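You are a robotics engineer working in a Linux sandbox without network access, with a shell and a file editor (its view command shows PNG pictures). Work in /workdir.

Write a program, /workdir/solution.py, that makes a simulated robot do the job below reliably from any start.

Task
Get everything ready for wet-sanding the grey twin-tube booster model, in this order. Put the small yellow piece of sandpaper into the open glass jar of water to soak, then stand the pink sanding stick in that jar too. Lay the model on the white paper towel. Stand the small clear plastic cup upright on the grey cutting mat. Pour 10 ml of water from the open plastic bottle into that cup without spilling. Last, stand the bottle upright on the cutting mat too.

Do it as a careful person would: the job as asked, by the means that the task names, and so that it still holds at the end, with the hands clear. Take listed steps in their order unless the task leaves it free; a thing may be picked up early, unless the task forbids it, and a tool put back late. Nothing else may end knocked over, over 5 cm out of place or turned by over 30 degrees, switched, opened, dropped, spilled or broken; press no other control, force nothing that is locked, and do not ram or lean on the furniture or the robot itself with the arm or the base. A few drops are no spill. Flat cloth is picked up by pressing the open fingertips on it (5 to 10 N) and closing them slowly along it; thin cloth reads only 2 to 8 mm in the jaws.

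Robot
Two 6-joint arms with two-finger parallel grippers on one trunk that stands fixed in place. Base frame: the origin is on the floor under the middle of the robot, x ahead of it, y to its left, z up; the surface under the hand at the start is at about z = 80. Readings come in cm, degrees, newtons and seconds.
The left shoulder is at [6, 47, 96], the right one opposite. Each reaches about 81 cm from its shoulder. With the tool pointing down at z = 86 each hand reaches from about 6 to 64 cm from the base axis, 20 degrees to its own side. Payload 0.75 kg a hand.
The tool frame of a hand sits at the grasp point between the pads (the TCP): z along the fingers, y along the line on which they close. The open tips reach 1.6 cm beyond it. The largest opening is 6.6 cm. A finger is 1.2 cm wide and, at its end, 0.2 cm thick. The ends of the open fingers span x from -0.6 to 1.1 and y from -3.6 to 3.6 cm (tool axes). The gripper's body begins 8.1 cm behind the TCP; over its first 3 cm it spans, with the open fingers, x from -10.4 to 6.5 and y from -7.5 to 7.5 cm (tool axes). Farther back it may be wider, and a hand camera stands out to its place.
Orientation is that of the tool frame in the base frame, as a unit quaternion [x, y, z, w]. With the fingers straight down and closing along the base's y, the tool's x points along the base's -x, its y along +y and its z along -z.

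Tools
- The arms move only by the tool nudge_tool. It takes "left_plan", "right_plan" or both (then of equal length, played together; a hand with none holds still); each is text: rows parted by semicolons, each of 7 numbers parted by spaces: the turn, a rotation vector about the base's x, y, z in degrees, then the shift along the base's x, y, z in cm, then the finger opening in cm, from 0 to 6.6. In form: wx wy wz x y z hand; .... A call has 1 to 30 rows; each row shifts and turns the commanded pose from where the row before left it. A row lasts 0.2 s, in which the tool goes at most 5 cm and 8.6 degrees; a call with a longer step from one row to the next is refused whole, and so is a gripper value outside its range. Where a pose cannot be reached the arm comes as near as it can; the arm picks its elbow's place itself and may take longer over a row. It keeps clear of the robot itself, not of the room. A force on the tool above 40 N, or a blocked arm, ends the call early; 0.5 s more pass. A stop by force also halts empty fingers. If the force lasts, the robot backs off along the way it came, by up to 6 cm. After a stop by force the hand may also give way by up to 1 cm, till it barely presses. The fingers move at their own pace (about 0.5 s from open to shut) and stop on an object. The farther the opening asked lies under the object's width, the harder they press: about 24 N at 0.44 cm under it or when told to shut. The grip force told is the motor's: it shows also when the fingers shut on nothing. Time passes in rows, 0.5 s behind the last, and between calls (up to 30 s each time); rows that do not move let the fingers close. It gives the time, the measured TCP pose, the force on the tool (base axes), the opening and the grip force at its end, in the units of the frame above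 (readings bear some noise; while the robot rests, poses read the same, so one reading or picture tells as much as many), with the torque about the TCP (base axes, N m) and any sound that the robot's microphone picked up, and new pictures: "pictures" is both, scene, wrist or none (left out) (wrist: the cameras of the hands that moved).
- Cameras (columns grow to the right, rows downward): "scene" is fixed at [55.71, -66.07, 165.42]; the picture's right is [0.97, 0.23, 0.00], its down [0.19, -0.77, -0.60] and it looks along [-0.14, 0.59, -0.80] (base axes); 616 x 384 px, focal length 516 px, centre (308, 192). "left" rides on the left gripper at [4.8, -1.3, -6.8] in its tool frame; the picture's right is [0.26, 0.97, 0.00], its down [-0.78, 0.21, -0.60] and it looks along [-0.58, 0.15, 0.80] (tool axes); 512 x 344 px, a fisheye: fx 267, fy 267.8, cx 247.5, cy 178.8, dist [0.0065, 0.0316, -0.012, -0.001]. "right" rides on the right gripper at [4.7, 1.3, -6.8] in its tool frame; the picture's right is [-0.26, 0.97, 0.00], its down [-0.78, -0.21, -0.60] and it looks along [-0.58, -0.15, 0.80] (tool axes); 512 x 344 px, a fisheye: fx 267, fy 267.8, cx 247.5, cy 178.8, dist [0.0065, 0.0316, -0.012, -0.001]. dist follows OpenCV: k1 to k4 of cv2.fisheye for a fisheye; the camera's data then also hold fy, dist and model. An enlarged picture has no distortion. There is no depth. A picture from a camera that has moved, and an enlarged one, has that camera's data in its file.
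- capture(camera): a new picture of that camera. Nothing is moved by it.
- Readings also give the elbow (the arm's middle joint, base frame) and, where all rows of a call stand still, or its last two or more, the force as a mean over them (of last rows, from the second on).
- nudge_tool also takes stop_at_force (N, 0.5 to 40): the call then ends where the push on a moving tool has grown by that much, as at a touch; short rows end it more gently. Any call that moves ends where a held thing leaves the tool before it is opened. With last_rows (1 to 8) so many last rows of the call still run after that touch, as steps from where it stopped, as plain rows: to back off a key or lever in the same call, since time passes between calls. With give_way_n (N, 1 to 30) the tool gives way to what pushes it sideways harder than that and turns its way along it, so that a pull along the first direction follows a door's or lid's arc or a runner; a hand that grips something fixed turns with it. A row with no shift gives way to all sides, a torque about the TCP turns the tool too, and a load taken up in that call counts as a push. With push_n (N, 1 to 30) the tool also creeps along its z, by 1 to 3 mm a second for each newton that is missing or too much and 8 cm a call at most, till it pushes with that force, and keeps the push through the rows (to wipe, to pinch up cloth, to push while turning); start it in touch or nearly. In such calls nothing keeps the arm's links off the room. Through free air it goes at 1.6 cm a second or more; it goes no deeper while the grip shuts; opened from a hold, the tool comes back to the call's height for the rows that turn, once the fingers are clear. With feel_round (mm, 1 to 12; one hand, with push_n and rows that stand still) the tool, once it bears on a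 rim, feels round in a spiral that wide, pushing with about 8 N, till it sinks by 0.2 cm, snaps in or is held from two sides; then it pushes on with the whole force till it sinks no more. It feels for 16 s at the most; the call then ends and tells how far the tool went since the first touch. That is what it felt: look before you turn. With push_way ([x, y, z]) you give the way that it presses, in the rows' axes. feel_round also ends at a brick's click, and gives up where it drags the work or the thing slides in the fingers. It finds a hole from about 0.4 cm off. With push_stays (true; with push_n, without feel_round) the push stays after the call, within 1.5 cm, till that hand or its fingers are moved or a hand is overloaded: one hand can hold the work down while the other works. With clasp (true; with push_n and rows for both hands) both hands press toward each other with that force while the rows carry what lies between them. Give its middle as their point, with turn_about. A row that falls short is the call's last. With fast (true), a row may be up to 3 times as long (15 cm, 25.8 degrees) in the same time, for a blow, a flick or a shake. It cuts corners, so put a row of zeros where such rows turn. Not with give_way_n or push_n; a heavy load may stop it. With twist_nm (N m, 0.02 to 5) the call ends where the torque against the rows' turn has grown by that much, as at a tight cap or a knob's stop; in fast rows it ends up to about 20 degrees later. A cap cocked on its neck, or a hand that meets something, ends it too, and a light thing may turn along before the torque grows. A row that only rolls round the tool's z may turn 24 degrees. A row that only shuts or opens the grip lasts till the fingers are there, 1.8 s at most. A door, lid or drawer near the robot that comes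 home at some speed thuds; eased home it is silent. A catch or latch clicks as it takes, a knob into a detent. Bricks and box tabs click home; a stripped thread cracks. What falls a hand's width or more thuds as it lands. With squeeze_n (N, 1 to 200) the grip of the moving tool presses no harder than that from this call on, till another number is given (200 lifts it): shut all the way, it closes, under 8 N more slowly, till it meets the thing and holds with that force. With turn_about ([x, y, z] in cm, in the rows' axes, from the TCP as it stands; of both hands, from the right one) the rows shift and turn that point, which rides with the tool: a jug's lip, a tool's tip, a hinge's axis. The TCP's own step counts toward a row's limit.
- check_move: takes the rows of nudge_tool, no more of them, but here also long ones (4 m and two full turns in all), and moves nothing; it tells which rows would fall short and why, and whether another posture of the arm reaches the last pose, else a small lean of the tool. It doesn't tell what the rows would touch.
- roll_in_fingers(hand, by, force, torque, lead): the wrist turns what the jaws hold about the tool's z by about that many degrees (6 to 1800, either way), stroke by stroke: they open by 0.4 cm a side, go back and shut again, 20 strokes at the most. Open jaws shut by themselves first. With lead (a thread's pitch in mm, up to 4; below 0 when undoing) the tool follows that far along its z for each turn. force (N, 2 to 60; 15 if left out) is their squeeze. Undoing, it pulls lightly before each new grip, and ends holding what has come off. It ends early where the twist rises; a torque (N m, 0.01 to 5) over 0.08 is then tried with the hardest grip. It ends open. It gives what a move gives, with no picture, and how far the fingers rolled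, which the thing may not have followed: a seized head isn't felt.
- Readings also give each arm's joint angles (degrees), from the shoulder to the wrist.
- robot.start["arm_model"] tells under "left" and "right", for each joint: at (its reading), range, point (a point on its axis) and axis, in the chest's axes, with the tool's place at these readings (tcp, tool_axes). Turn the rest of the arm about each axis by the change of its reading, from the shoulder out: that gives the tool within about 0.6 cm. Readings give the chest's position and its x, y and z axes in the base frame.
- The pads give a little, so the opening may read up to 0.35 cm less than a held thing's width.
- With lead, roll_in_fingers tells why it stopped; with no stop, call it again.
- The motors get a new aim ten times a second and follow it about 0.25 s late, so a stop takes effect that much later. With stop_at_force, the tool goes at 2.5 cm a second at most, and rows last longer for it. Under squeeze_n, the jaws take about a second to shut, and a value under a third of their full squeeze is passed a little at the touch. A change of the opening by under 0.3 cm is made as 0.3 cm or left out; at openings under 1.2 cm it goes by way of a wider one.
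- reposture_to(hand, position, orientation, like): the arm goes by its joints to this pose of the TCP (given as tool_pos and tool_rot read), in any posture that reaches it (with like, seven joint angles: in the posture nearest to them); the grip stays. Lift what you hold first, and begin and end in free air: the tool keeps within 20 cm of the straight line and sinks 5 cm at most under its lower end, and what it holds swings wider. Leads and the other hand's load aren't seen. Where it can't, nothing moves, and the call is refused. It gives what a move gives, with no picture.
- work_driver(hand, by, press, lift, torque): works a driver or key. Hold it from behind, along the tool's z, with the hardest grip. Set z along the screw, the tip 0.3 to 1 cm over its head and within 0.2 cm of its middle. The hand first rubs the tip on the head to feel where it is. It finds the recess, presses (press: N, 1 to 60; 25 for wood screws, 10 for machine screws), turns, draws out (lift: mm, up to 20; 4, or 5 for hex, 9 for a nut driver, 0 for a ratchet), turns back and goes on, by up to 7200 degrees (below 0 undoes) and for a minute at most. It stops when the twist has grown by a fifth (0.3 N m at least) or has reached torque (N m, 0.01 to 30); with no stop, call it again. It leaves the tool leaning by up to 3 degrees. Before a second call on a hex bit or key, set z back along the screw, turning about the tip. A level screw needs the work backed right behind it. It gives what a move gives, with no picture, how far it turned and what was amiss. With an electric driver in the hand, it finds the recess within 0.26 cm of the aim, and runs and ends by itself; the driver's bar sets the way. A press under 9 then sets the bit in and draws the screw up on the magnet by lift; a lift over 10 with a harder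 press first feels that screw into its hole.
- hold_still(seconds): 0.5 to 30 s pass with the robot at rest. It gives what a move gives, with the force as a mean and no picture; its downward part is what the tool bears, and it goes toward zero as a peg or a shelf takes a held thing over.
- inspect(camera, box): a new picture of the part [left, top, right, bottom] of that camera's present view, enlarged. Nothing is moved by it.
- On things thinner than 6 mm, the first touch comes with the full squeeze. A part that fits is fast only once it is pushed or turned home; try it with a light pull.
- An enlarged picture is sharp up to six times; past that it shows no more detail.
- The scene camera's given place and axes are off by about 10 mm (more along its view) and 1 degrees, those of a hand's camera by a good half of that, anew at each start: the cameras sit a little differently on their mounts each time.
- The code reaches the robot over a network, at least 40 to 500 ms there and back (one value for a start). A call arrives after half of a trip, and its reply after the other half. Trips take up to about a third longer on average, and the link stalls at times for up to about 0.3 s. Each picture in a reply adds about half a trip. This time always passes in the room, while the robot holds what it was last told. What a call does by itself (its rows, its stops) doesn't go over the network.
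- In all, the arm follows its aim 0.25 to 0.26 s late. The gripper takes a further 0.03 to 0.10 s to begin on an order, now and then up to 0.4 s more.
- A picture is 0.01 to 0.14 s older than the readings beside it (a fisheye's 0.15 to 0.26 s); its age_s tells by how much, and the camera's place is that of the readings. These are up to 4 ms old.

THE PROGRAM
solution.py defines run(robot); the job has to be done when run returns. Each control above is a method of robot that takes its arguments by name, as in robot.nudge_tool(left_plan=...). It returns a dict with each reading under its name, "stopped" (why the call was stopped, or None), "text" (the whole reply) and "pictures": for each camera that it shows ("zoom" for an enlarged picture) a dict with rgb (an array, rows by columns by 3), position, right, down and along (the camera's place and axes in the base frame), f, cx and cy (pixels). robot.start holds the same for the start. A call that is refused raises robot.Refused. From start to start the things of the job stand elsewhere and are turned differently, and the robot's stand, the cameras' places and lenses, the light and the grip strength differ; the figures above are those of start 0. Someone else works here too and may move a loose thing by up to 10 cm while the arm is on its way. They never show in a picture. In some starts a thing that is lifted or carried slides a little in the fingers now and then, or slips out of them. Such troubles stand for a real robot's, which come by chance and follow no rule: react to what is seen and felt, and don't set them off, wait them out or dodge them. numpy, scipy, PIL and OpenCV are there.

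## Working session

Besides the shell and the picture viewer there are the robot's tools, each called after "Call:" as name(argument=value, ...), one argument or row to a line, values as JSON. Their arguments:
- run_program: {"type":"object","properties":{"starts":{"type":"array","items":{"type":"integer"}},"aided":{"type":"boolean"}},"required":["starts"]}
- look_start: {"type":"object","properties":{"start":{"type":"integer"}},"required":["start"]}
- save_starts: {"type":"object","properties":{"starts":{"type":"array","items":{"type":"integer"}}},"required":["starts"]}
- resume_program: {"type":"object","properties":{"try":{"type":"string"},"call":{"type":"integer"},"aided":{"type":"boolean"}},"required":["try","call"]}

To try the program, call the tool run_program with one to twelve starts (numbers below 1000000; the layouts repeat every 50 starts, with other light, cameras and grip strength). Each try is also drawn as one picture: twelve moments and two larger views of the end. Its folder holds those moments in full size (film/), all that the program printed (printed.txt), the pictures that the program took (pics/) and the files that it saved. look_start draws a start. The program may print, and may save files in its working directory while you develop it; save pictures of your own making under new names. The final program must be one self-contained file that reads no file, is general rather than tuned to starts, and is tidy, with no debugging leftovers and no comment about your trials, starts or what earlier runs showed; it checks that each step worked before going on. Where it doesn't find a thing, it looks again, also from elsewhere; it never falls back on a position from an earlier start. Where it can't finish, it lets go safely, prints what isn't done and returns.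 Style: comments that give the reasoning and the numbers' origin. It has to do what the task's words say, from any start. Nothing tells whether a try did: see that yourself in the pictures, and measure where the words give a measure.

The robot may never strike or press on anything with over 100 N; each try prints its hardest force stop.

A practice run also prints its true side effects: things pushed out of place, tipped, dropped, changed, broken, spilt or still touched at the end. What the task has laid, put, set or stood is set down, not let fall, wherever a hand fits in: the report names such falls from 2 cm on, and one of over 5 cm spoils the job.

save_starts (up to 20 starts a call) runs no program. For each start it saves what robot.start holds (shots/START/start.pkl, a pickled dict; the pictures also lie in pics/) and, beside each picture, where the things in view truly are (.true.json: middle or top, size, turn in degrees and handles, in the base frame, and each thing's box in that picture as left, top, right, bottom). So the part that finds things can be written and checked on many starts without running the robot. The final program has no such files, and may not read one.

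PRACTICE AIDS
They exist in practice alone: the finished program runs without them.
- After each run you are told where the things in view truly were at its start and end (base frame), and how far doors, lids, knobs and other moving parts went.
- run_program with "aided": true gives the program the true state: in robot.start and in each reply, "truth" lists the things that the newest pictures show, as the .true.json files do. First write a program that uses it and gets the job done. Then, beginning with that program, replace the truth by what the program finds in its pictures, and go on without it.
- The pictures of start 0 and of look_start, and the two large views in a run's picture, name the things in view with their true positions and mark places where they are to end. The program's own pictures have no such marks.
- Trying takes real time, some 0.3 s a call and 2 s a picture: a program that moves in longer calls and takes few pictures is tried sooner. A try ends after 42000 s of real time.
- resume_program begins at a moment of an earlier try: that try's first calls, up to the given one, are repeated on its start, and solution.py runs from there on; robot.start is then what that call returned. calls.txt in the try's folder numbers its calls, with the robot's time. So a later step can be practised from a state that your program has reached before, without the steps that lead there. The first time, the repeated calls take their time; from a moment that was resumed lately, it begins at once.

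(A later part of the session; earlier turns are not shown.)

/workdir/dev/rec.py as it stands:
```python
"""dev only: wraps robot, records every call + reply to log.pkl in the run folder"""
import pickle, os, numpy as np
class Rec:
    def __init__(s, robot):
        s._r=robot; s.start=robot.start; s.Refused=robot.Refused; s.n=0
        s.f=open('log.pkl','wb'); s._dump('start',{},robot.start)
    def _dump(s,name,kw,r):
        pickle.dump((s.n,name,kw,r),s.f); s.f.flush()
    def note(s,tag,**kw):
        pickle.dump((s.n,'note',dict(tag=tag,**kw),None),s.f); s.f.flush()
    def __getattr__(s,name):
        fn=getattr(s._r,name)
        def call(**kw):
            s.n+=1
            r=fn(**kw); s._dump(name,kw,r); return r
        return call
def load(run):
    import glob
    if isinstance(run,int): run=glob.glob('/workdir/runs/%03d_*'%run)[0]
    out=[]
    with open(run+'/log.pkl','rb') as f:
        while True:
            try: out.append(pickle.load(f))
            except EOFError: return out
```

```bash
cd /workdir && cat src/f_bench.py
```

```text
# ---------------------------------------------------------------- robot and bench together

# Looks at the mat that between them tell all joint offsets apart (picked for the least variance):
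# waist turn from the mat's direction, reach, the fingers' azimuth from the arm's, their lean, roll.
CALIBRATION_LOOKS = [(-12, 48, 40, 20, 100), (12, 58, 40, 40, 100), (12, 58, 0, 40, 60),
                     (12, 38, -40, 40, -100), (0, 58, -40, 40, -150), (-12, 58, 40, 40, -20)]
BENCH, SCENE = "bench", "scene"
CLUTTER = 1.4       # the small tools that lie about are no higher than this
IMPOSSIBLE = -8     # worths below this mark what cannot be done
HIGH = TABLE + 25  # at this tool height the whole hand clears the 16 cm bottle, even uncalibrated


def best_option(comfort, cost):
    """Index and worth of the best option."""
    worth = np.where(comfort > 0, comfort - cost, IMPOSSIBLE - 1)
    return worth.argmax(), worth.max()


class Bench:
    def __init__(self, robot):
        self.robot = robot
        self.left, self.right = self.arms = Arm(robot, "left"), Arm(robot, "right")
        self.scene = View.of(robot.start["pictures"]["scene"])
        self.things = {}  # by name, where each was last seen or set down
        self.mat = find_mat([View.of(picture) for picture in robot.start["pictures"].values()])

    def other(self, arm):
        return self.right if arm is self.left else self.left

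    def parked(self, arm):
        """A posture high up at the arm's own side, out of everything's way, its camera on the work area."""
        return arm.solve(Pose(np.array([18, 33 * arm.outward, HIGH + 11]), leaning(-56 * arm.outward, 30)))

    # -- calibration

    def calibrate(self):
        """Find the joint offsets, the cameras' true poses and the mat's, from pictures of the mat."""
        for arm in self.arms:
            arm.reposture(arm.solve(self.raised(arm, arm.pose, HIGH + 3)))
            arm.follow([arm.q, self.parked(arm)], pace=1.3)
        looks = []
        for arm in self.arms:
            inward, to_mat = -arm.outward, azimuth(self.mat.p - arm.shoulder)
            for waist, reach, aside, lean, roll in CALIBRATION_LOOKS:
                toward = to_mat + inward * waist
                pose = Pose(at_height(arm.shoulder, HIGH) + reach * heading(toward),
                            leaning(toward + inward * aside, lean, inward * roll))
                arm.follow([arm.q, arm.solve(pose)], pace=1.3)
                view = arm.picture()
                looks.append([arm, arm.read_q, view, seek_mat(view, self.mat)])
            arm.follow([arm.q, self.parked(arm)], pace=1.3)
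        # What the first fit tells helps to make out the mat in the pictures that were left.
        for _ in range(2):
            self.fit_arms([look for look in looks if look[3].good])
            for look in looks:
                if not look[3].good:
                    look[3] = seek_mat(look[0].true_view(look[2], look[1]), self.mat)
        error = self.fit_arms([look for look in looks if look[3].good])
        counts = [sum(look[0] is arm and look[3].good for look in looks) for arm in self.arms]
        print(f"calibrated on {counts[0]} + {counts[1]} pictures, to {error:.2f} px")
        if min(counts) < 4 or error > 1.5:
            raise Trouble("the pictures of the mat were not good enough to calibrate the arms")
        self.fit_scene_camera()

    def fit_arms(self, looks):
        start = np.r_[self.mat.p[:2], MAT_TOP, azimuth(self.mat.R[:, 0])]
        # Spreads as given: a few degrees a joint, half a degree and half a cm at a camera's mount.
        spread = np.r_[[2.5] * 6, [0.55] * 6, [2.5] * 6, [0.55] * 6, 5, 5, 0.1, 5]

        def misfit(x):
            from_base, parts = flat_pose(*start + x[24:]).inverse(), [x / spread]
            for arm, read_q, view, sight in looks:
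                own = x[:12] if arm is self.left else x[12:24]
                parts.append(sight.misfit(from_base @ arm.correction(read_q, own[:6]) @ view.pose
                                          @ small_pose(own[6:])) / 2)
            return np.concatenate(parts)

        fit = least_squares(misfit, np.zeros(28))
        self.left.offsets, self.left.mount, self.right.offsets, self.right.mount = fit.x[:24].reshape(4, 6)
        self.mat = flat_pose(*start + fit.x[24:])
        return 2 * np.sqrt(np.sum(fit.fun[28:] ** 2) / max(len(fit.fun) - 28, 1))

    def fit_scene_camera(self):
        """Its given pose is 1 cm and 1 degree off. If it does not see the mat well, it is done without."""
        picture = self.robot.capture(camera="scene")["pictures"]["scene"]
        rough = seek_mat(View.of(picture), self.mat)
        if not rough.good:
            self.scene = None
            return
        self.scene = replace(self.scene, pose=self.mat @ rough.view.pose)
        sights = [sight_mat(half, self.mat, (0.3, 0.15)) for side in (-1, 1)
                  for half in self.close_ups(self.mat.p + side * 11 * self.mat.R[:, 1], 15, [SCENE])]
        fit = least_squares(lambda x: np.concatenate([s.misfit(rough.view.pose @ small_pose(x))
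                                                      for s in sights + [rough]]), np.zeros(6))
        self.scene = replace(self.scene, pose=self.mat @ rough.view.pose @ small_pose(fit.x))

    # -- pictures

    def close_ups(self, point, radius, cameras):
        """Enlarged pictures of a ball round a point, from those of these cameras that have it in view."""
        views = []
        for camera in cameras:
            whole = self.scene if camera is SCENE else replace(camera.lens, pose=camera.pose @ camera.camera)
            if whole is None or not whole.inside(whole.pixel(point), -15):
                continue
            sight = unit(point - whole.pose.p)
            across = unit(np.cross(whole.pose.R.T[:2], sight))
            pixels, size = whole.pixel(point + radius * np.vstack([across, -across])), whole.rgb.shape[1::-1]
            low, high = np.clip(pixels.min(0), 0, size), np.clip(pixels.max(0), 0, size)
            if (high - low).min() >= 16:
                reply = self.robot.inspect(camera="scene" if camera is SCENE else camera.side,
                                           box=[int(v) for v in (*low, *high)])
                view = View.of(reply["pictures"]["zoom"])
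                views.append(replace(view, pose=whole.pose) if camera is SCENE else camera.true_view(view))
        return views

    def viewpoint(self, arm, target, slant, preference=None, obstacles=None):
        """A posture from which the arm's camera sees a point from above, between the open fingers.

        The line of sight is to lie about that far from the vertical. preference(bearing) gives the cost of each
        azimuth of the camera from the point; obstacles are further points to keep clear of.
        """
        way, lean, roll, ahead, distance = combinations(range(0, 360, 15), range(0, 61, 10), range(0, 360, 20),
                                                        (18, 32, 46), (22, 27, 33))
        axes = leaning(way, lean, roll)
        sight = (axes @ spin(1, -ahead))[..., 2]  # the camera looks toward the tool's -x
        poses = Pose(target - distance[:, None] * sight - axes @ arm.camera.p, axes)
        postures = arm.solve(poses)
        cost = (np.abs(np.degrees(np.arccos(-sight[:, 2])) - slant) / 25 + (distance - 22) / 40
                + np.abs(postures - arm.q).max(1) / 400 + (preference(azimuth(-sight)) if preference else 0))
        some = np.argsort(np.where(arm.ease(postures) > 3, cost, np.inf))[:1200]
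        comfort = self.comfort(arm, [(poses[some], WIDE_OPEN, None, ())])
        if obstacles is not None:
            free = comfort > 0
            gaps = cKDTree(obstacles).query(arm.outline(postures[some[free]]), distance_upper_bound=6)[0].min(1)
            comfort[free] = np.minimum(comfort[free], (gaps - 2.5) / 3)
        k, worth = best_option(comfort, cost[some])
        if worth < IMPOSSIBLE:
            raise Trouble(f"the {arm.side} camera cannot get a view from above")
        return postures[some[k]]

    # -- keeping clear

    def room(self, arm, q, opening, load=None, handled=()):
        """Least distance from the arm and its load (points in the tool frame) to the bench and all on it.

        Fingers and load may touch what is named as handled.
        """
        tool = arm.tool(q)
        front, back = tool.place(finger_points(opening)), arm.body(q)
        if load is not None:
            front = np.concatenate([front, tool.place(load)], -2)
        both = np.concatenate([front, back], -2)
        gaps = [(back if BENCH in handled else both)[..., 2].min(-1) - TABLE - CLUTTER + 1]
        gaps += [thing.distance(back if name in handled else both).min(-1) for name, thing in self.things.items()]
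        gaps += [part.distance(both).min(-1) for part in (STAND, ARM_BASE.at(flat_pose(*arm.shoulder[:2], TABLE)))]
        return np.min(gaps, 0)

    def comfort(self, arm, stages):
        """For stacks of tool poses that are to follow each other: 1 where all have room and reach to spare,
        0 or less where one touches or cannot be reached. A stage is (poses, opening, load, handled).
        """
        postures = [arm.solve(stage[0]) for stage in stages]
        score = np.min([arm.ease(q) for q in postures], 0) / 10
        score[(np.abs(np.diff(postures, axis=0)) > 70).any((0, 2))] = -1  # a joint would have to go right round
        for q, (_, opening, load, handled) in zip(postures, stages):
            for some in np.array_split(np.flatnonzero(score > 0), 1 + len(score) // 500):
                room = self.room(arm, q[some], opening, load, handled)
                score[some] = np.minimum(score[some], (room - 0.2) / 1.8)
        return np.minimum(score, 1)

    def raised(self, arm, pose, height):
        """The pose lifted to a height, and drawn toward the shoulder as far as the reach asks."""
        if height <= pose.p[2]:
            return pose
        inward = unit(at_height(arm.shoulder - pose.p, 0))
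        for draw in range(0, 30, 2):
            lifted = Pose(at_height(pose.p, height) + draw * inward, pose.R)
            if arm.ease(arm.solve(lifted)) > min(2, arm.ease(arm.solve(pose)) - 1):
                break
        return lifted

    def route(self, arm, start, goal, lowest, upright=False):
        """The lowest way up, across and down (as joint angles) that keeps a margin to everything."""
        ends = [arm.tool(start), arm.tool(goal)]
        best, other = (-np.inf, None), cKDTree(self.other(arm).outline(self.other(arm).q))
        for height in np.arange(max(lowest, min(end.p[2] for end in ends)), HIGH + 20, 3):
            up, over = (self.raised(arm, end, height) for end in ends)
            rise, descent = arm.solve(ends[0].toward(up, 1.5)), arm.solve(over.toward(ends[1], 1.5))
            across = arm.solve(up.toward(over, 1.5)) if upright else np.linspace(rise[-1], descent[0], 30)
            path = np.vstack([rise, across, descent])
            ease = arm.ease(path)
            if ease.min() < min(0, ease[0], ease[-1]) - 3 or np.abs(np.diff(path, axis=0)).max() > 20:
                continue
            # The arm cuts corners by a centimetre or two; near the ends it goes slowly and needs less.
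            room = np.minimum(self.room(arm, path, arm.opening, arm.held and arm.held.points),
                              other.query(arm.outline(path), distance_upper_bound=6)[0].min(1) - 1.5)
            gone = np.r_[0, np.cumsum(norm(np.diff(arm.tool(path).p, axis=0)))]
            margin = np.minimum(np.minimum(room[0] + 0.12 * gone, room[-1] + 0.12 * (gone[-1] - gone)) - 0.4, 2.5)
            spare = (room - margin).min()
            if spare >= 0:
                return path
            best = max(best, (spare, path) if room.min() > 0.3 else best, key=lambda item: item[0])
        return best[1]

    def travel(self, arm, goal, lowest=HIGH - 3, upright=False, pace=1.2):
        path = self.route(arm, arm.q, arm.solve(goal) if isinstance(goal, Pose) else goal, lowest, upright)
        if path is None:
            raise Trouble(f"the {arm.side} arm has no free way")
        arm.follow(path, pace)

    def park(self, arm):
        if np.abs(arm.q - self.parked(arm)).max() > 5:
            self.travel(arm, self.parked(arm), pace=1.4)
```

```bash
cd /workdir && cat src/g_plan.py; cat dev/build.py dev/aid.py dev/off.py
```

```text
# ---------------------------------------------------------------- planning

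LOOK_BACK = 10.0  # from this far before a grasp the hand camera sees the thing clear of the fingers
LIP_ABOVE = 1.4   # over the cup's rim in pouring; the bottle's ring hangs 0.4 cm lower


def tips_at(point, axes):
    """Tool poses whose lowest fingertip corner (the tips span x from 0 to 0.8) is at the point."""
    corner = np.zeros(axes.shape[:-1]) + [0, 0, TIP]
    corner[..., 0] = np.clip(0.4 - 4 * axes[..., 2, 0], 0, 0.8)
    return Pose(point - (axes @ corner[..., None])[..., 0], axes)


@dataclass
class Grasps:
    """Ways to take a thing: tool poses in its frame, each with a cost, and how the fingers are set."""
    poses: Pose
    cost: np.ndarray
    opening: float
    width: tuple      # what the fingers may read when they hold it
    squeeze: float


def lengthwise_grasps(offset, height, leans, best_lean):
    """Across a long thing, that far behind its middle, the fingers leaning toward the other end."""
    end, lean, roll = combinations((0, 180), leans, (0, 180))
    return tips_at(-offset * heading(end) + height * UP, leaning(end, lean, roll)), np.abs(lean - best_lean) / 60


def paper_grasps():
    # Pinched across its curl it folds lengthwise. Taken by one end, at a lean, it can enter the jar
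    # end first: flat, its 5.8 cm diagonal would not pass the 5 cm mouth.
    return Grasps(*lengthwise_grasps(1.4, 0.0, range(0, 41, 5), 40), 2.6, (0.06, 0.9), 24)


def stick_grasps():
    # Taken near one end at a lean, so that the hand is above the jar and not level when it stands upright.
    return Grasps(*lengthwise_grasps(4.6, 0.12, (20, 30, 40), 40), 3.6, (1.4, 2.15), 12)


def model_grasps():
    # Both tubes are wider than the hand, so one finger goes into the 1.4 cm gap between them;
    # with the tips 0.8 cm below the tubes' axes it is 0.6 cm thick there.
    side, end, lean, roll = combinations((-1, 1), (0, 180), range(0, 51, 10), (0, 180))
    axes = leaning(end, lean, roll)
    grip = np.outer(side, Y) * TUBE_OFFSET + UP * TUBE_HEIGHT
    return Grasps(Pose(grip - axes @ [0.4, 0, TIP - 0.8], axes), lean / 150, 3.85, (2.5, 3.4), 15)


def cup_grasps():
    # By the rim, so that it hangs level; it weighs 0.2 N with its water and is thin.
    toward, lean, roll = combinations(range(0, 360, 15), range(0, 61, 10), (0, 180))
    axes = leaning(toward, lean, roll)
    return Grasps(Pose(UP * (CUP.height - 0.3) - axes @ [0.35, 0, 0.1], axes), lean / 150, 6.4, (3.3, 4.9), 4)


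def bottle_grasps():
    # From the side, low on the label and so near the water's weight, with the camera under the hand.
    toward, lean, height = combinations(range(0, 360, 10), (65, 72, 78, 84), (7.0, 8.2))
    axes = leaning(toward, lean)
    return Grasps(Pose(np.outer(height, UP) - axes @ [0.35, 0, -0.3], axes), (90 - lean) / 150 + (height - 7) / 12,
                  WIDE_OPEN, (4.9, 6.45), 18)


def same_wrist(q, other):
    """Whether the hand can go from one posture to the other with only a turn about the vertical."""
    return (np.abs(q - other)[..., [3, 5]] < 150).all(-1)


def pouring(cup, toward, twist, tilt):
    """The bottle's pose when tilted toward an azimuth, its lip as low over the cup as its foot allows."""
    angle, tilted = np.radians(tilt), spin(2, toward) @ spin(1, tilt)
    foot = BOTTLE.height * np.cos(angle) + (BOTTLE.size[0] / 2 - LIP[0]) * np.sin(angle)
    height = np.maximum(foot + np.interp(tilt, (50, 70), (2.5, 1.7)), CUP.height + LIP_ABOVE)
    back = np.interp(tilt, (0, 40), (7.0, 0.7))  # the stream leaves the lip forward
    lip = cup.pose.p + np.multiply.outer(height, UP) - np.asarray(back)[..., None] * heading(toward)
    return Pose(lip - tilted @ LIP, tilted @ spin(2, twist))


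class Planner:
    """Chooses grasps and goals. A hold is the tool's pose in the frame of the thing that it holds.

    Each goal comes with its worth: about 1 with room and reach to spare, below IMPOSSIBLE if there is none.
    """

    def __init__(self, bench):
        self.bench, self.things = bench, bench.things
        self.paper_spots = np.zeros((0, 3))  # where the paper lies in the jar, from the jar's foot

    def choose(self, thing, grasps, goal):
        """The arm and hold that are best both for picking up and for goal(arm, hold, posture) afterwards."""
        poses, options = thing.pose @ grasps.poses, []
        for arm in self.bench.arms:
            comfort = self.bench.comfort(arm, [(poses.backed(back), grasps.opening, None, [thing.name, BENCH])
                                               for back in (0, 3, 6, LOOK_BACK)])
            options += [(comfort[k] - grasps.cost[k], k, arm) for k in np.flatnonzero(comfort > 0)]
        best = (IMPOSSIBLE, None, None)
        for rank, (worth, k, arm) in enumerate(sorted(options, key=lambda option: -option[0])):
            if worth <= best[0] or (rank > 40 and best[1]):
                break
            worth = min(worth, goal(arm, grasps.poses[k], arm.solve(poses[k]))[1] - grasps.cost[k])
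            if worth > best[0]:
                best = (worth, arm, grasps.poses[k])
        if best[1] is None:
            raise Trouble(f"no hand can get at the {thing.name}")
        return best[1:]

    def place_comfort(self, arm, kind, hold, goals, opening, wrist, handled=()):
        """Comfort of setting a thing down at goals, brought level from a posture, and of drawing the hand back."""
        poses, handled = goals @ hold, [kind.name, BENCH, *handled]
        load = kind.at(hold.inverse()).points
        return same_wrist(arm.solve(poses), wrist) * self.bench.comfort(arm, [
            (poses, opening, load, handled), (poses.shifted(4 * UP), opening, load, handled),
            (poses.backed(6), opening, None, handled)])

    def paper_goal(self, arm, hold, _):
        """The paper's pose that takes it deepest into the jar, end first."""
        jar, paper = self.things[JAR.name], FOLDED_PAPER.at(hold.inverse())
        toward, lean = combinations(range(0, 360, 15), range(0, 41, 5))
        # The hand leans the other way from how it took the paper, which steepens that by both leans.
        axes = leaning(toward, lean, 180 if paper.pose.p[0] < 0 else 0)
        hanging = Pose(np.zeros((len(axes), 3)), axes).place(paper.points)
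        middle = (hanging.max(1) + hanging.min(1)) / 2 * [1, 1, 0] + hanging.min(1) * UP
        drop = np.full(len(axes), 9.0)
        for height in np.arange(4, 0.2, -0.25):
            poses = Pose(jar.pose.p + (JAR_FLOOR + height) * UP - middle, axes)
            fingers = poses.place(finger_points(1.2)) - jar.pose.p
            clear = np.maximum(JAR_MOUTH - norm(fingers[..., :2]), fingers[..., 2] - JAR.height).min(1) > 0.2
            drop[clear] = height
        poses = Pose(jar.pose.p + np.outer(JAR_FLOOR + drop, UP) - middle, axes)
        comfort = self.bench.comfort(arm, [(poses.shifted(up * UP), 2.5, None, [JAR.name, PAPER.name])
                                           for up in (0, 4, 9)])
        k, worth = best_option(comfort * (drop < 9), drop / 4 + np.ptp(hanging[..., :2], axis=1).max(1) / 50)
        return poses[k] @ hold.inverse(), worth

    def stick_goal(self, arm, hold, _):
        """The stick's pose leaning in the jar, a little steeper than it comes to rest there (33 degrees)."""
        jar, lower = self.things[JAR.name], -np.sign(hold.p[0])
        toward, lean = combinations(range(0, 360, 10), (-24, 24))
        axes = spin(2, toward) @ spin(1, 90 + lean) @ spin(2, 90 - 90 * lower)
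        aside = heading(toward) * np.sign(lean)[:, None]
        foot = jar.pose.p - 1.5 * aside + (JAR_FLOOR + 0.2) * UP
        goals = Pose(foot - axes @ [lower * STICK.size[0] / 2, 0, STICK.height / 2], axes)
        poses = goals @ hold
        comfort = self.bench.comfort(arm, [(stage, 3.6, None, [STICK.name]) for stage in (
            poses, poses.backed(6), poses.shifted(1.5 * aside + 11 * UP))])
        # Its top should stay out of the way of the hands that come for the other things,
        # and its foot is better off beside the paper than on it.
        top = jar.pose.p + 5.5 * aside
        crowding = sum(np.maximum(1 - norm((top - self.things[kind.name].pose.p)[:, :2]) / 18, 0)
                       for kind in (CUP, BOTTLE, MODEL))
        on_paper = (norm((self.paper_spots + 2 * aside[:, None])[..., :2]) < 1).sum(1) / 80
        k, worth = best_option(comfort, crowding / 2 + on_paper / 2 + (1 + poses.R[:, 2, 2]) / 4)
        return goals[k], worth

    def model_goal(self, arm, hold, wrist):
        end, askew = combinations((0, 180), (-10, 0, 10))
        goals = self.things[TOWEL.name].pose @ flat_pose(0, 0, 0.1, end + askew)
        k, worth = best_option(self.place_comfort(arm, MODEL, hold, goals, 3.9, wrist, [TOWEL.name]),
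                               np.abs(askew) / 50)
        return goals[k], worth

    def mat_spots(self):
        """Places for a vessel on the mat, and what each costs: well inside its edges is best."""
        inside = combinations(np.arange(3.3, 16, 1.6), np.arange(4.8, 24, 1.6)).T
        corner = np.sign((self.bench.left.shoulder - self.bench.mat.p) @ self.bench.mat.R)[:2]
        spots = self.bench.mat.place(np.c_[(MAT_HALF - inside) * corner, np.zeros(len(inside))])
        return spots, 0.25 * (inside < (4, 6)).sum(1)

    def vessel_goal(self, arm, hold, wrist, kind, spots, costs, opening):
        """The best of these spots, and the vessel's turn there."""
        spot, aside = combinations(range(len(spots)), range(-60, 61, 10))
        spots, costs = spots[spot.astype(int)], costs[spot.astype(int)]
        goals = Pose(spots, spin(2, azimuth(spots - arm.shoulder) + aside - azimuth(hold.R[:, 2])))
        k, worth = best_option(self.place_comfort(arm, kind, hold, goals, opening, wrist), costs)
        return goals[k], worth

    def cup_goal(self, arm, hold, wrist):
        # Both arms must reach it, one to pour and one to watch, and the mat's corner by the left arm is where
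        # they do. Beyond 66 cm from the shoulder the ways to tilt the bottle quickly run out.
        spots, costs = self.mat_spots()
        far = norm((spots - self.bench.left.shoulder)[:, :2])
        costs = costs + np.maximum(far - max(far.min(), 66), 0) / 4
        near = np.argsort(costs + far / 100)[:10]
        return self.vessel_goal(arm, hold, wrist, CUP, spots[near], costs[near], 6.0)

    def bottle_goal(self, arm, hold, wrist):
        spots, costs = self.mat_spots()
        beside = np.abs(self.things[CUP.name].distance(spots) - 8.3) < 3.5
        beside &= norm(spots - arm.shoulder) < norm(spots[beside] - arm.shoulder).min() + 5
        return self.vessel_goal(arm, hold, wrist, BOTTLE, spots[beside], costs[beside], WIDE_OPEN)

    def pour_goal(self, arm, hold, wrist):
        """The way to tilt the bottle, and its twist about its own axis."""
        # Tilted mostly sideways the bottle lies on a finger and cannot swing between the pads,
        # and the hand's roll alone can dose the water.
        toward, aside = combinations(range(0, 360, 10), (-90, -75, -60, -45, 45, 60, 75, 90))
        twist, load, stages = aside - azimuth(hold.R[:, 2]), BOTTLE.at(hold.inverse()).points, []
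        for tilt in (0, 20, 40, 60, 75, 85, 96):
            poses = pouring(self.things[CUP.name], toward, twist, tilt) @ hold
            stages += [(poses, WIDE_OPEN, None, [BOTTLE.name]), (poses, WIDE_OPEN, load, [BOTTLE.name, CUP.name, BENCH])]
        comfort = self.bench.comfort(arm, stages) * same_wrist(arm.solve(stages[0][0]), wrist)
        k, worth = best_option(comfort, (90 - np.abs(aside)) / 150)
        return (toward[k], twist[k]), worth

    def pour_and_stand(self, arm, hold, wrist):
        goal, worth = self.bottle_goal(arm, hold, wrist)
        return goal, worth if worth < IMPOSSIBLE else min(worth + 0.3, self.pour_goal(arm, hold, wrist)[1])


import glob
src=''.join(open(f).read() for f in sorted(glob.glob('/workdir/src/[a-z]_*.py')))
open('/workdir/dev/core.py','w').write(src.rstrip()+'\n')
"""dev only: truth mapped into the calibrated world, saved calibration for resumed runs"""
from core import *; from rec import Rec
import pickle,os
np.set_printoptions(precision=2,suppress=True,linewidth=200)
NAMES={'curled sandpaper':PAPER,'fine sanding stick':STICK,'twin booster model':MODEL,'paper towel':TOWEL,'rinse jar':JAR,'water cup':CUP,'water bottle':BOTTLE}
def gauge(mat,T):
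    if 'twin booster model' in T: c=np.array(T['twin booster model']['centre'])+[6.9,-4.6,0]
    else: c=np.array(T['curled sandpaper']['centre'])+[33.7,1.6,0]
    m=flat_pose(mat.p[0],mat.p[1],mat.p[2],wrap(azimuth(mat.R[:,0]),180))
    return m@flat_pose(c[0],c[1],80.2).inverse()
def true_thing(G,t):
    k=NAMES[t['name']]
    if 'own_corners' in t:
        c=np.array(t['own_corners']); e=[c[1]-c[0],c[3]-c[0]]; yaw=azimuth(max(e,key=norm)); z=80
    else: yaw=t['yaw']; z=t['foot_top_z'][0]
    return k.at(G@flat_pose(t['centre'][0],t['centre'][1],z,yaw))
class Spy(Rec):
    """keeps the newest truth"""
    def __init__(s,robot):
        s.T={}; super().__init__(robot); s.T0=dict(s.T)
    def _dump(s,name,kw,r):
        super()._dump(name,kw,r)
        s.last=r
        for t in (r.get('truth') or []):
            if 'centre' in t: s.T[t['name']]=t
def show(robot,*names):
    robot.capture(camera='scene')
    for n in names:
        t=robot.T[n]; print('   TRUE',n,{k:v for k,v in t.items() if k not in('name','box','size','corners')})
from rec import load
def resumed(robot,run):
    """Bench for a resumed run, from the calibration that the run saved"""
    run='/workdir/runs/'+run; C=pickle.load(open(run+'/cal.pkl','rb'))
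    import glob
    for other in sorted(glob.glob('/workdir/runs/*_'+run.split('_')[-1]+'/log.pkl')):
        with open(other,'rb') as f: st=pickle.load(f)[3]
        if st['time']==0: break
    now=robot.start; robot.start=st
    b=Bench.__new__(Bench); b.robot=robot; b.left,b.right=b.arms=Arm(robot,'left'),Arm(robot,'right')
    b.mat,b.scene,b.things=C['mat'],C['scene'],C['things']
    r=robot.hold_still(seconds=.5)
    for a,(o,m) in zip(b.arms,C['cal']):
        a.offsets,a.mount=o,m; a.note(r); a.reposture(a.q)
    return b,C['G']
"""offline bench from the saved truth (no robot)"""
from aid import *
import json
class Fake:
    """perfect tracking of the commanded pose"""
    class Refused(Exception): pass
    def __init__(s,st):
        s.start=st; s.arms={k:Arm(s,k) for k in ('left','right')}; s.cmd={k:a.tool(a.read_q) for k,a in s.arms.items()}; s.w=dict(left=6.6,right=6.6); s.t=0; s.trace=[]
    def reply(s):
        r=dict(time=s.t,stopped=None,pictures={})
        for k,a in s.arms.items():
            j=np.zeros(7); j[JOINTS]=a.solve(s.cmd[k])*a.signs; assert np.isfinite(j).all(),'aim out of reach'
            r.update({k+'_joint angles':j,k+'_tool_pos':s.cmd[k].p,k+'_tool_rot':Rotation.from_matrix(s.cmd[k].R).as_quat(),k+'_gripper_width':s.w[k],k+'_force':[0,0,0]})
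        return r
    def nudge_tool(s,**kw):
        for k in s.arms:
            for row in (kw[k+'_plan'].split(';') if k+'_plan' in kw else []):
                v=np.array(row.split(),float); P=s.cmd[k]; s.cmd[k]=Pose(P.p+v[3:6],turn(v[:3])@P.R); s.w[k]=v[6]; s.t+=.2; s.trace.append((k,s.cmd[k]))
        s.t+=.7; return s.reply()
    def reposture_to(s,hand,position,orientation,like):
        s.cmd[hand]=Pose(np.array(position),Rotation.from_quat(orientation).as_matrix()); s.t+=2; return s.reply()
    def hold_still(s,seconds): s.t+=seconds; return s.reply()
_st=None
def truth(s):
    T={}
    for c in ['left','right','scene']:
        for t in json.load(open(f'/workdir/shots/{s}/pics/000_{c}.true.json'))['things']:
            if 'centre' in t: T[t['name']]=t
    return T
def offline(s):
    global _st
    if _st is None:
        with open('/workdir/runs/009_start3/log.pkl','rb') as f: _st=pickle.load(f)[3]
    r=Fake(_st); T=truth(s)
    b=Bench.__new__(Bench); b.robot=r; b.left,b.right=b.arms=Arm(r,'left'),Arm(r,'right')
    c=np.array(T['twin booster model']['centre'])+[6.9,-4.6,0]; b.mat=flat_pose(c[0],c[1],80.2)
    I=flat_pose(0,0,0); b.things={k.name:true_thing(I,T[n]) for n,k in NAMES.items() if n in T and k is not TOWEL}
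    b.towel=TOWEL.at(flat_pose(c[0]-26.2,c[1]-22.1,80,93.5))
    for a in b.arms: a.leads=lambda q:np.zeros((2,6)); a.reposture(b.parked(a))
    return b
```

```bash
cd /workdir && cat dev/rec.py dev/views.py dev/sv.py; ls runs | tail -40; cat runs/013_start3/solution.py; cat runs/014_start3/solution.py; nproc; free -g
```

```text
"""dev only: wraps robot, records every call + reply to log.pkl in the run folder"""
import pickle, os, numpy as np
class Rec:
    def __init__(s, robot):
        s._r=robot; s.start=robot.start; s.Refused=robot.Refused; s.n=0
        s.f=open('log.pkl','wb'); s._dump('start',{},robot.start)
    def _dump(s,name,kw,r):
        pickle.dump((s.n,name,kw,r),s.f); s.f.flush()
    def note(s,tag,**kw):
        pickle.dump((s.n,'note',dict(tag=tag,**kw),None),s.f); s.f.flush()
    def __getattr__(s,name):
        fn=getattr(s._r,name)
        def call(**kw):
            s.n+=1
            r=fn(**kw); s._dump(name,kw,r); return r
        return call
def load(run):
    import glob
    if isinstance(run,int): run=glob.glob('/workdir/runs/%03d_*'%run)[0]
    out=[]
    with open(run+'/log.pkl','rb') as f:
        while True:
            try: out.append(pickle.load(f))
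            except EOFError: return out
from core import *; from rec import load; from plot import grid
np.set_printoptions(precision=2,suppress=True,linewidth=200)
def notes(run,tag='view'): return [e[2] for e in load(run) if e[1]=='note' and e[2]['tag']==tag]
def bgr(v): return np.ascontiguousarray(np.clip(v.rgb,0,255).astype(np.uint8)[...,::-1])
def draw(im,v,pts,col=(0,0,255),r=1):
    for u in v.pixel(np.asarray(pts).reshape(-1,3)):
        if abs(u).max()<5000: cv2.circle(im,(int(round(u[0]*8)),int(round(u[1]*8))),r*4,col,-1,cv2.LINE_AA,3)
    return im
def label(im,t): cv2.putText(im,str(t),(4,14),0,.5,(0,0,255),1); return im
from views import *
import sys,glob
run=sorted(glob.glob('/workdir/runs/'+sys.argv[1]+'*'))[0]; cols=int(sys.argv[2]) if len(sys.argv)>2 else 4; W=int(sys.argv[3]) if len(sys.argv)>3 else 400
N=[n for n in notes(run) if n['view'] is not None]
if len(sys.argv)>4: N=[N[i] for i in eval('list('+sys.argv[4]+')')]
ims=[label(cv2.resize(bgr(n['view']),(W,int(W*n['view'].rgb.shape[0]/n['view'].rgb.shape[1])),interpolation=cv2.INTER_AREA),str(k)+' '+n.get('kind','')+' '+n.get('of','')) for k,n in enumerate(N)]
cv2.imwrite('/workdir/dev/m.png',grid(ims,cols))
003_start0
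004_start0
004_start1
004_start8
005_start0
005_start8
006_start9
007_start0
008_start10
008_start11
008_start15
008_start17
008_start2
008_start22
008_start25
008_start34
008_start4
008_start7
009_start3
010_start3
011_start3
012_start3
013_start3
014_start3
015_start3
016_start3
017_start3
018_start3
019_start3
import sys; sys.path.insert(0,'/workdir/dev')
from aid import *
def run(robot):
    robot=Spy(robot); b,G=resumed(robot,'009_start3'); J=Job(b)
    a=b.right; paper=b.things['sandpaper']; jar=b.things['jar']
    snap=lambda p,r: robot.note('view',view=b.scene_view(np.array(p),r))
    gr=paper_grasps()
    a,h=J.choose(paper,gr,lambda a,h:J.paper_goal(a,h)[1],[a]); g=paper.pose@h; print(h.R[:,2])
    a.opening=gr.opening
    b.travel(a,g.backed(10))
    a.line(g.shifted(UP*1.2)); a.settle(g.shifted(UP*1.2))
    a.line(g,pace=.3,free=False); print('down',a.pose.p-g.p,robot.last['right_force'])
    snap(paper.pose.p,5)
    for w in (2.6,2.3,2,1.6,1.2,0):
        try: a.grip(w,2,push_n=5,push_way=[0,0,-1])
        except Trouble as e: print(e)
        print(a.width,a.pose.p-g.p,robot.last['right_force'],robot.last['right_finger_force'])
        if w in (0,): snap(paper.pose.p,5)
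    a.line(g.shifted(UP*5),.5,free=False); a.reposture(a.q); print(a.width); snap(a.pose.p,5); show(robot,'curled sandpaper')
    robot.note('view',view=b.hand_view(a))
    del b.things['sandpaper']
    a.held=FOLDED_PAPER.at(h.inverse())
    g,w=J.paper_goal(a,h); pts=g.place(a.held.points); low=pts[pts[:,2].argmin()]
    print('lowest',low-jar.pose.p)
    over=g.shifted(UP*(88.6-low[2])-at_height(low-jar.pose.p,0)*.5)
    b.travel(a,over,lowest=90); a.settle(over); snap(jar.middle+UP*4,7);robot.note('view',view=b.hand_view(a))
    a.line(g,.3,free=False); print(a.pose.p-g.p); snap(jar.middle+UP*2,6); show(robot,'curled sandpaper')
    a.grip(1.2,4); snap(jar.middle+UP*2,6); show(robot,'curled sandpaper')
    a.opening=2.2; a.line(g.backed(1),.15,free=False); snap(jar.middle+UP*2,6); show(robot,'curled sandpaper')
    a.line(g.backed(8),.4); snap(jar.middle+UP*2,6); show(robot,'curled sandpaper','rinse jar'); a.held=None; a.grip(6.6); w=b.hand_view(a); robot.note('view',view=b.hand_view(a,w,jar.middle,5))
    b.park(a)
import sys; sys.path.insert(0,'/workdir/dev')
from aid import *
def run(robot):
    robot=Spy(robot); b,G=resumed(robot,'009_start3'); J=Job(b); del b.things['sandpaper']
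    robot.capture(camera='scene'); b.things[TOWEL.name]=true_thing(G,robot.T['paper towel']); b.things['jar']=true_thing(G,robot.T['rinse jar'])
    snap=lambda p,r: robot.note('view',view=b.scene_view(np.array(p),r))
    F=lambda a:(robot.last[a.side+'_force'],robot.last[a.side+'_finger_force'])
    def take(kind,gr,goal,name):
        t=b.things[kind.name]; a,h=J.choose(t,gr,lambda a,h:goal(a,h)[1],b.arms); g=t.pose@h; b.park(b.other(a))
        a.opening=gr.opening; b.travel(a,g.backed(10)); a.line(g.backed(3)); print(kind.name,a.side,'settle',a.settle(g.backed(3)))
        a.line(g,.3,free=False); print(' at',a.pose.p-g.p,F(a)); snap(g.p,6)
        a.grip(0,6,squeeze_n=gr.squeeze); print(' width',a.width,F(a)); h=t.pose.inverse()@a.pose
        a.line(a.pose.shifted(4*UP),.4); print(' lifted',a.width); show(robot,name); robot.note('view',view=b.hand_view(a))
        del b.things[kind.name]; a.held=kind.at(h.inverse()); return a,h
    a,h=take(STICK,stick_grasps(),J.stick_goal,'fine sanding stick')
    jar=b.things['jar']; S,w=J.stick_goal(a,h); g=S@h; foot=S.place(np.array([[-np.sign(h.p[0])*7,0,.4]]))[0]
    over=g.shifted(jar.pose.p+9.2*UP-foot); b.travel(a,over,lowest=0); print(a.settle(over)); snap(jar.middle+UP*5,9); robot.note('view',view=b.hand_view(a))
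    a.line(g,.3,free=False); print(' in',a.pose.p-g.p,F(a),a.width); show(robot,'fine sanding stick')
    a.grip(3.6,4); a.held=None; show(robot,'fine sanding stick'); a.line(g.backed(6),.5); b.things[STICK.name]=STICK.at(S); snap(jar.middle+UP*3,9);robot.note('view',view=b.hand_view(a))
    for kind,gr,goal,name,op in ((MODEL,model_grasps(),J.model_goal,'twin booster model',3.9),(CUP,cup_grasps(),J.cup_goal,'water cup',6)):
        a,h=take(kind,gr,goal,name); S,w=goal(a,h); g=S@h
        b.travel(a,g.shifted(4*UP),lowest=0,upright=True,pace=.7); a.line(g.shifted(UP),.4); a.settle(g.shifted(UP)); show(robot,name)
        a.line(g.shifted(-.1*UP),.2,free=False); print(' down',a.pose.p-g.p,F(a),a.width); a.grip(op,4); a.held=None; a.line(g.backed(7),.5); b.things[kind.name]=kind.at(S)
        show(robot,name); print(G.inverse().place(S.p[None])); snap(S.p,12 if kind is MODEL else 5); w=b.hand_view(a); robot.note('view',view=b.hand_view(a,w,S.p+2*UP,4) if kind is CUP else w)
    b.park(a)
    pickle.dump(dict(G=G,things=b.things,mat=b.mat,scene=b.scene,cal=[(a.offsets,a.mount) for a in b.arms]),open('cal.pkl','wb'))
2
               total        used        free      shared  buff/cache   available
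Mem:               3           0           3           0           0           3
Swap:              0           0           0
```

```bash
cd /workdir && cat solution.py; cat runs/019_start3/printed.txt | head -60; cat dev/t3.py; cat dev/q1.py
```

```text
import sys; sys.path.insert(0,'/workdir/dev')
from aid import *
def run(robot):
    robot=Spy(robot); b,G=resumed(robot,'018_start3'); J=Job(b); a=b.left; a.opening=0; r=b.right
    C=pickle.load(open('/workdir/runs/018_start3/cal.pkl','rb')); h=C['h']; tw,tt=C['plan']; a.extra_lead=C['aims'][0][1]
    a.held=BOTTLE.at(h.inverse()); cup=b.things['cup']
    W=b.hand_view(r)
    def look(tag):
        robot.note('view',view=b.hand_view(r,W,cup.pose.p+3.5*UP-1.5*heading(tw),5),kind='cup',of=tag,time=a.time,tool=a.pose)
    a.follow(a.solve(J.pouring(tw,tt,np.arange(74,85,2.))@h),.3); a.settle(J.pouring(tw,tt,85.)@h)
    for tilt in np.arange(86,93.1,1):
        rep=a.line(J.pouring(tw,tt,tilt)@h,.3); B=a.pose@h.inverse(); tl=np.degrees(np.arccos(B.R[2,2]))
        look('%.1f'%tl); rep=robot.hold_still(seconds=1); look('%.1f+'%tl)
        print(tilt,round(tl,2),a.time,(B.place((spin(2,-tt)@LIP)[None])[0]-cup.pose.p),robot.T['water bottle']['tilt'],[l for l in rep['text'].split('\n') if 'sound' in l or 'hear' in l])
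    a.line(J.pouring(tw,tt,74.)@h,.6); robot.hold_still(seconds=2); look('end')
    print(robot.T['water bottle'],robot.T['water cup'])
86.0 85.77 396.6 [-0.63 -0.36  5.17] 83 []
87.0 86.85 400.1 [-0.42 -0.26  5.2 ] 84 []
88.0 88.13 403.6 [-0.66 -0.17  4.84] 85 []
89.0 89.05 407.1 [-0.57 -0.16  4.84] 86 []
90.0 89.89 410.6 [-0.59 -0.25  4.87] 87 []
91.0 90.88 414.2 [-0.49 -0.33  5.14] 88 []
92.0 91.96 418.0 [-0.47 -0.25  5.17] 89 []
93.0 93.22 421.5 [-0.47 -0.39  5.18] 90 []
{'name': 'water bottle', 'centre': [47.7, -1.5, 86.9], 'size': [6.2, 6.2, 16.3], 'yaw': 84.0, 'tilt': 71, 'foot_top_z': [80.4, 93.3]} {'name': 'water cup', 'centre': [55.5, 2.7, 82.1], 'size': [4.5, 4.4, 3.8], 'yaw': 169.0, 'tilt': 0, 'foot_top_z': [80.2, 84.0]}
from off import *
import time
lean=lambda P:int(np.degrees(np.arccos(-P.R[2,2])).round())
def pick(J,kind,gr,goal):
    b=J.bench; t=b.things[kind.name]
    a,h=J.choose(t,gr,lambda a,h:goal(a,h)[1],b.arms)
    g=t.pose@h; c=J.pick_comfort(a,t,Grasps(h[None],0,gr.opening,0,0))[0]; G,w=goal(a,h)
    b.things[kind.name]=kind.at(G)
    return f'{kind.name[:5]} {a.side[0]} {lean(g):2d} c{c:.1f} w{w:.1f} {(G.p-b.mat.p)[:2].round() if kind is CUP else ""}| '
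def bottle(J):
    b=J.bench; t=b.things.pop('bottle'); b.things['bottle']=t
    def after(a,h):
        q=a.solve(t.pose@h); return min(J.pour_plan(a,h,q)[1],J.bottle_goal(a,h,q)[1])
    a,h=J.choose(t,bottle_grasps(),after,b.arms); q=a.solve(t.pose@h)
    (tw,tt),w=J.pour_plan(a,h,q); G,w2=J.bottle_goal(a,h,q)
    c=J.pick_comfort(a,t,Grasps(h[None],0,6.6,0,0))[0]
    return f'bottle {a.side[0]} {lean(h)} q4 {q[3]:.0f} c{c:.1f} pour {tw:.0f} {wrap(tt+azimuth(h.R[:,2])):.0f} w{w:.1f} place {(G.p-b.mat.p)[:2].round()} w{w2:.1f}'
for s in range(0,35):
    t0=time.time()
    b=offline(s); J=Job(b); del b.things['sandpaper']; b.things[TOWEL.name]=b.towel; o=''
    for k,gr,goal in ((STICK,stick_grasps(),J.stick_goal),(MODEL,model_grasps(),J.model_goal),(CUP,cup_grasps(),J.cup_goal)):
        try: r=pick(J,k,gr,goal)
        except (Trouble,KeyError) as e: r=str(e)+' | '
        if k is CUP: o+=r
    try: o+=bottle(J)
    except Trouble as e: o+=str(e)
    print(s,o,round(time.time()-t0,1))
from views import *; from aid import *
import time,sys,glob
for run in sorted(glob.glob('/workdir/runs/008_*'))+['/workdir/runs/007_start0']:
    c=notes(run,'cal')
    if not c: continue
    c=c[0]; G=gauge(c['mat'],c['truth']); N=[n for n in notes(run) if n['view'] is not None]
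    out=run[-8:]+'\n'
    for name in ('curled sandpaper','fine sanding stick','rinse jar','water cup','water bottle','twin booster model'):
        if name not in c['truth']: continue
        t=true_thing(G,c['truth'][name]); k=NAMES[name]; out+='  %-8s'%k.name[:8]
        hand=[n['view'] for n in N if n.get('of')==name and n['kind']!='scene']; sc=[n['view'] for n in N if n.get('of')==name and n['kind']=='scene']
        tiles=[n['view'] for n in N if n['kind']=='scene' and 'of' not in n]
        for vs,r,g in ((hand,3,(.5,.25,.12,.07)),(sc,3,(.5,.25,.12,.07)),(tiles,12,(.5,.25,.12))):
            if not vs: out+=' '*38; continue
            t0=time.process_time(); f,s=search(vs,k,[(t.pose.p[i]-r+.3,t.pose.p[i]+r) for i in (0,1)],gaps=g); d=f.pose.p-t.pose.p
            out+=' | %5.2f %5.2f %5.1f s=%.2f t=%.1f'%(d[0],d[1],0 if k.profile else wrap(azimuth(f.pose.R[:,0])-azimuth(t.pose.R[:,0]),180),s.max(),time.process_time()-t0)
        out+='\n'
    print(out,end='',flush=True)
```

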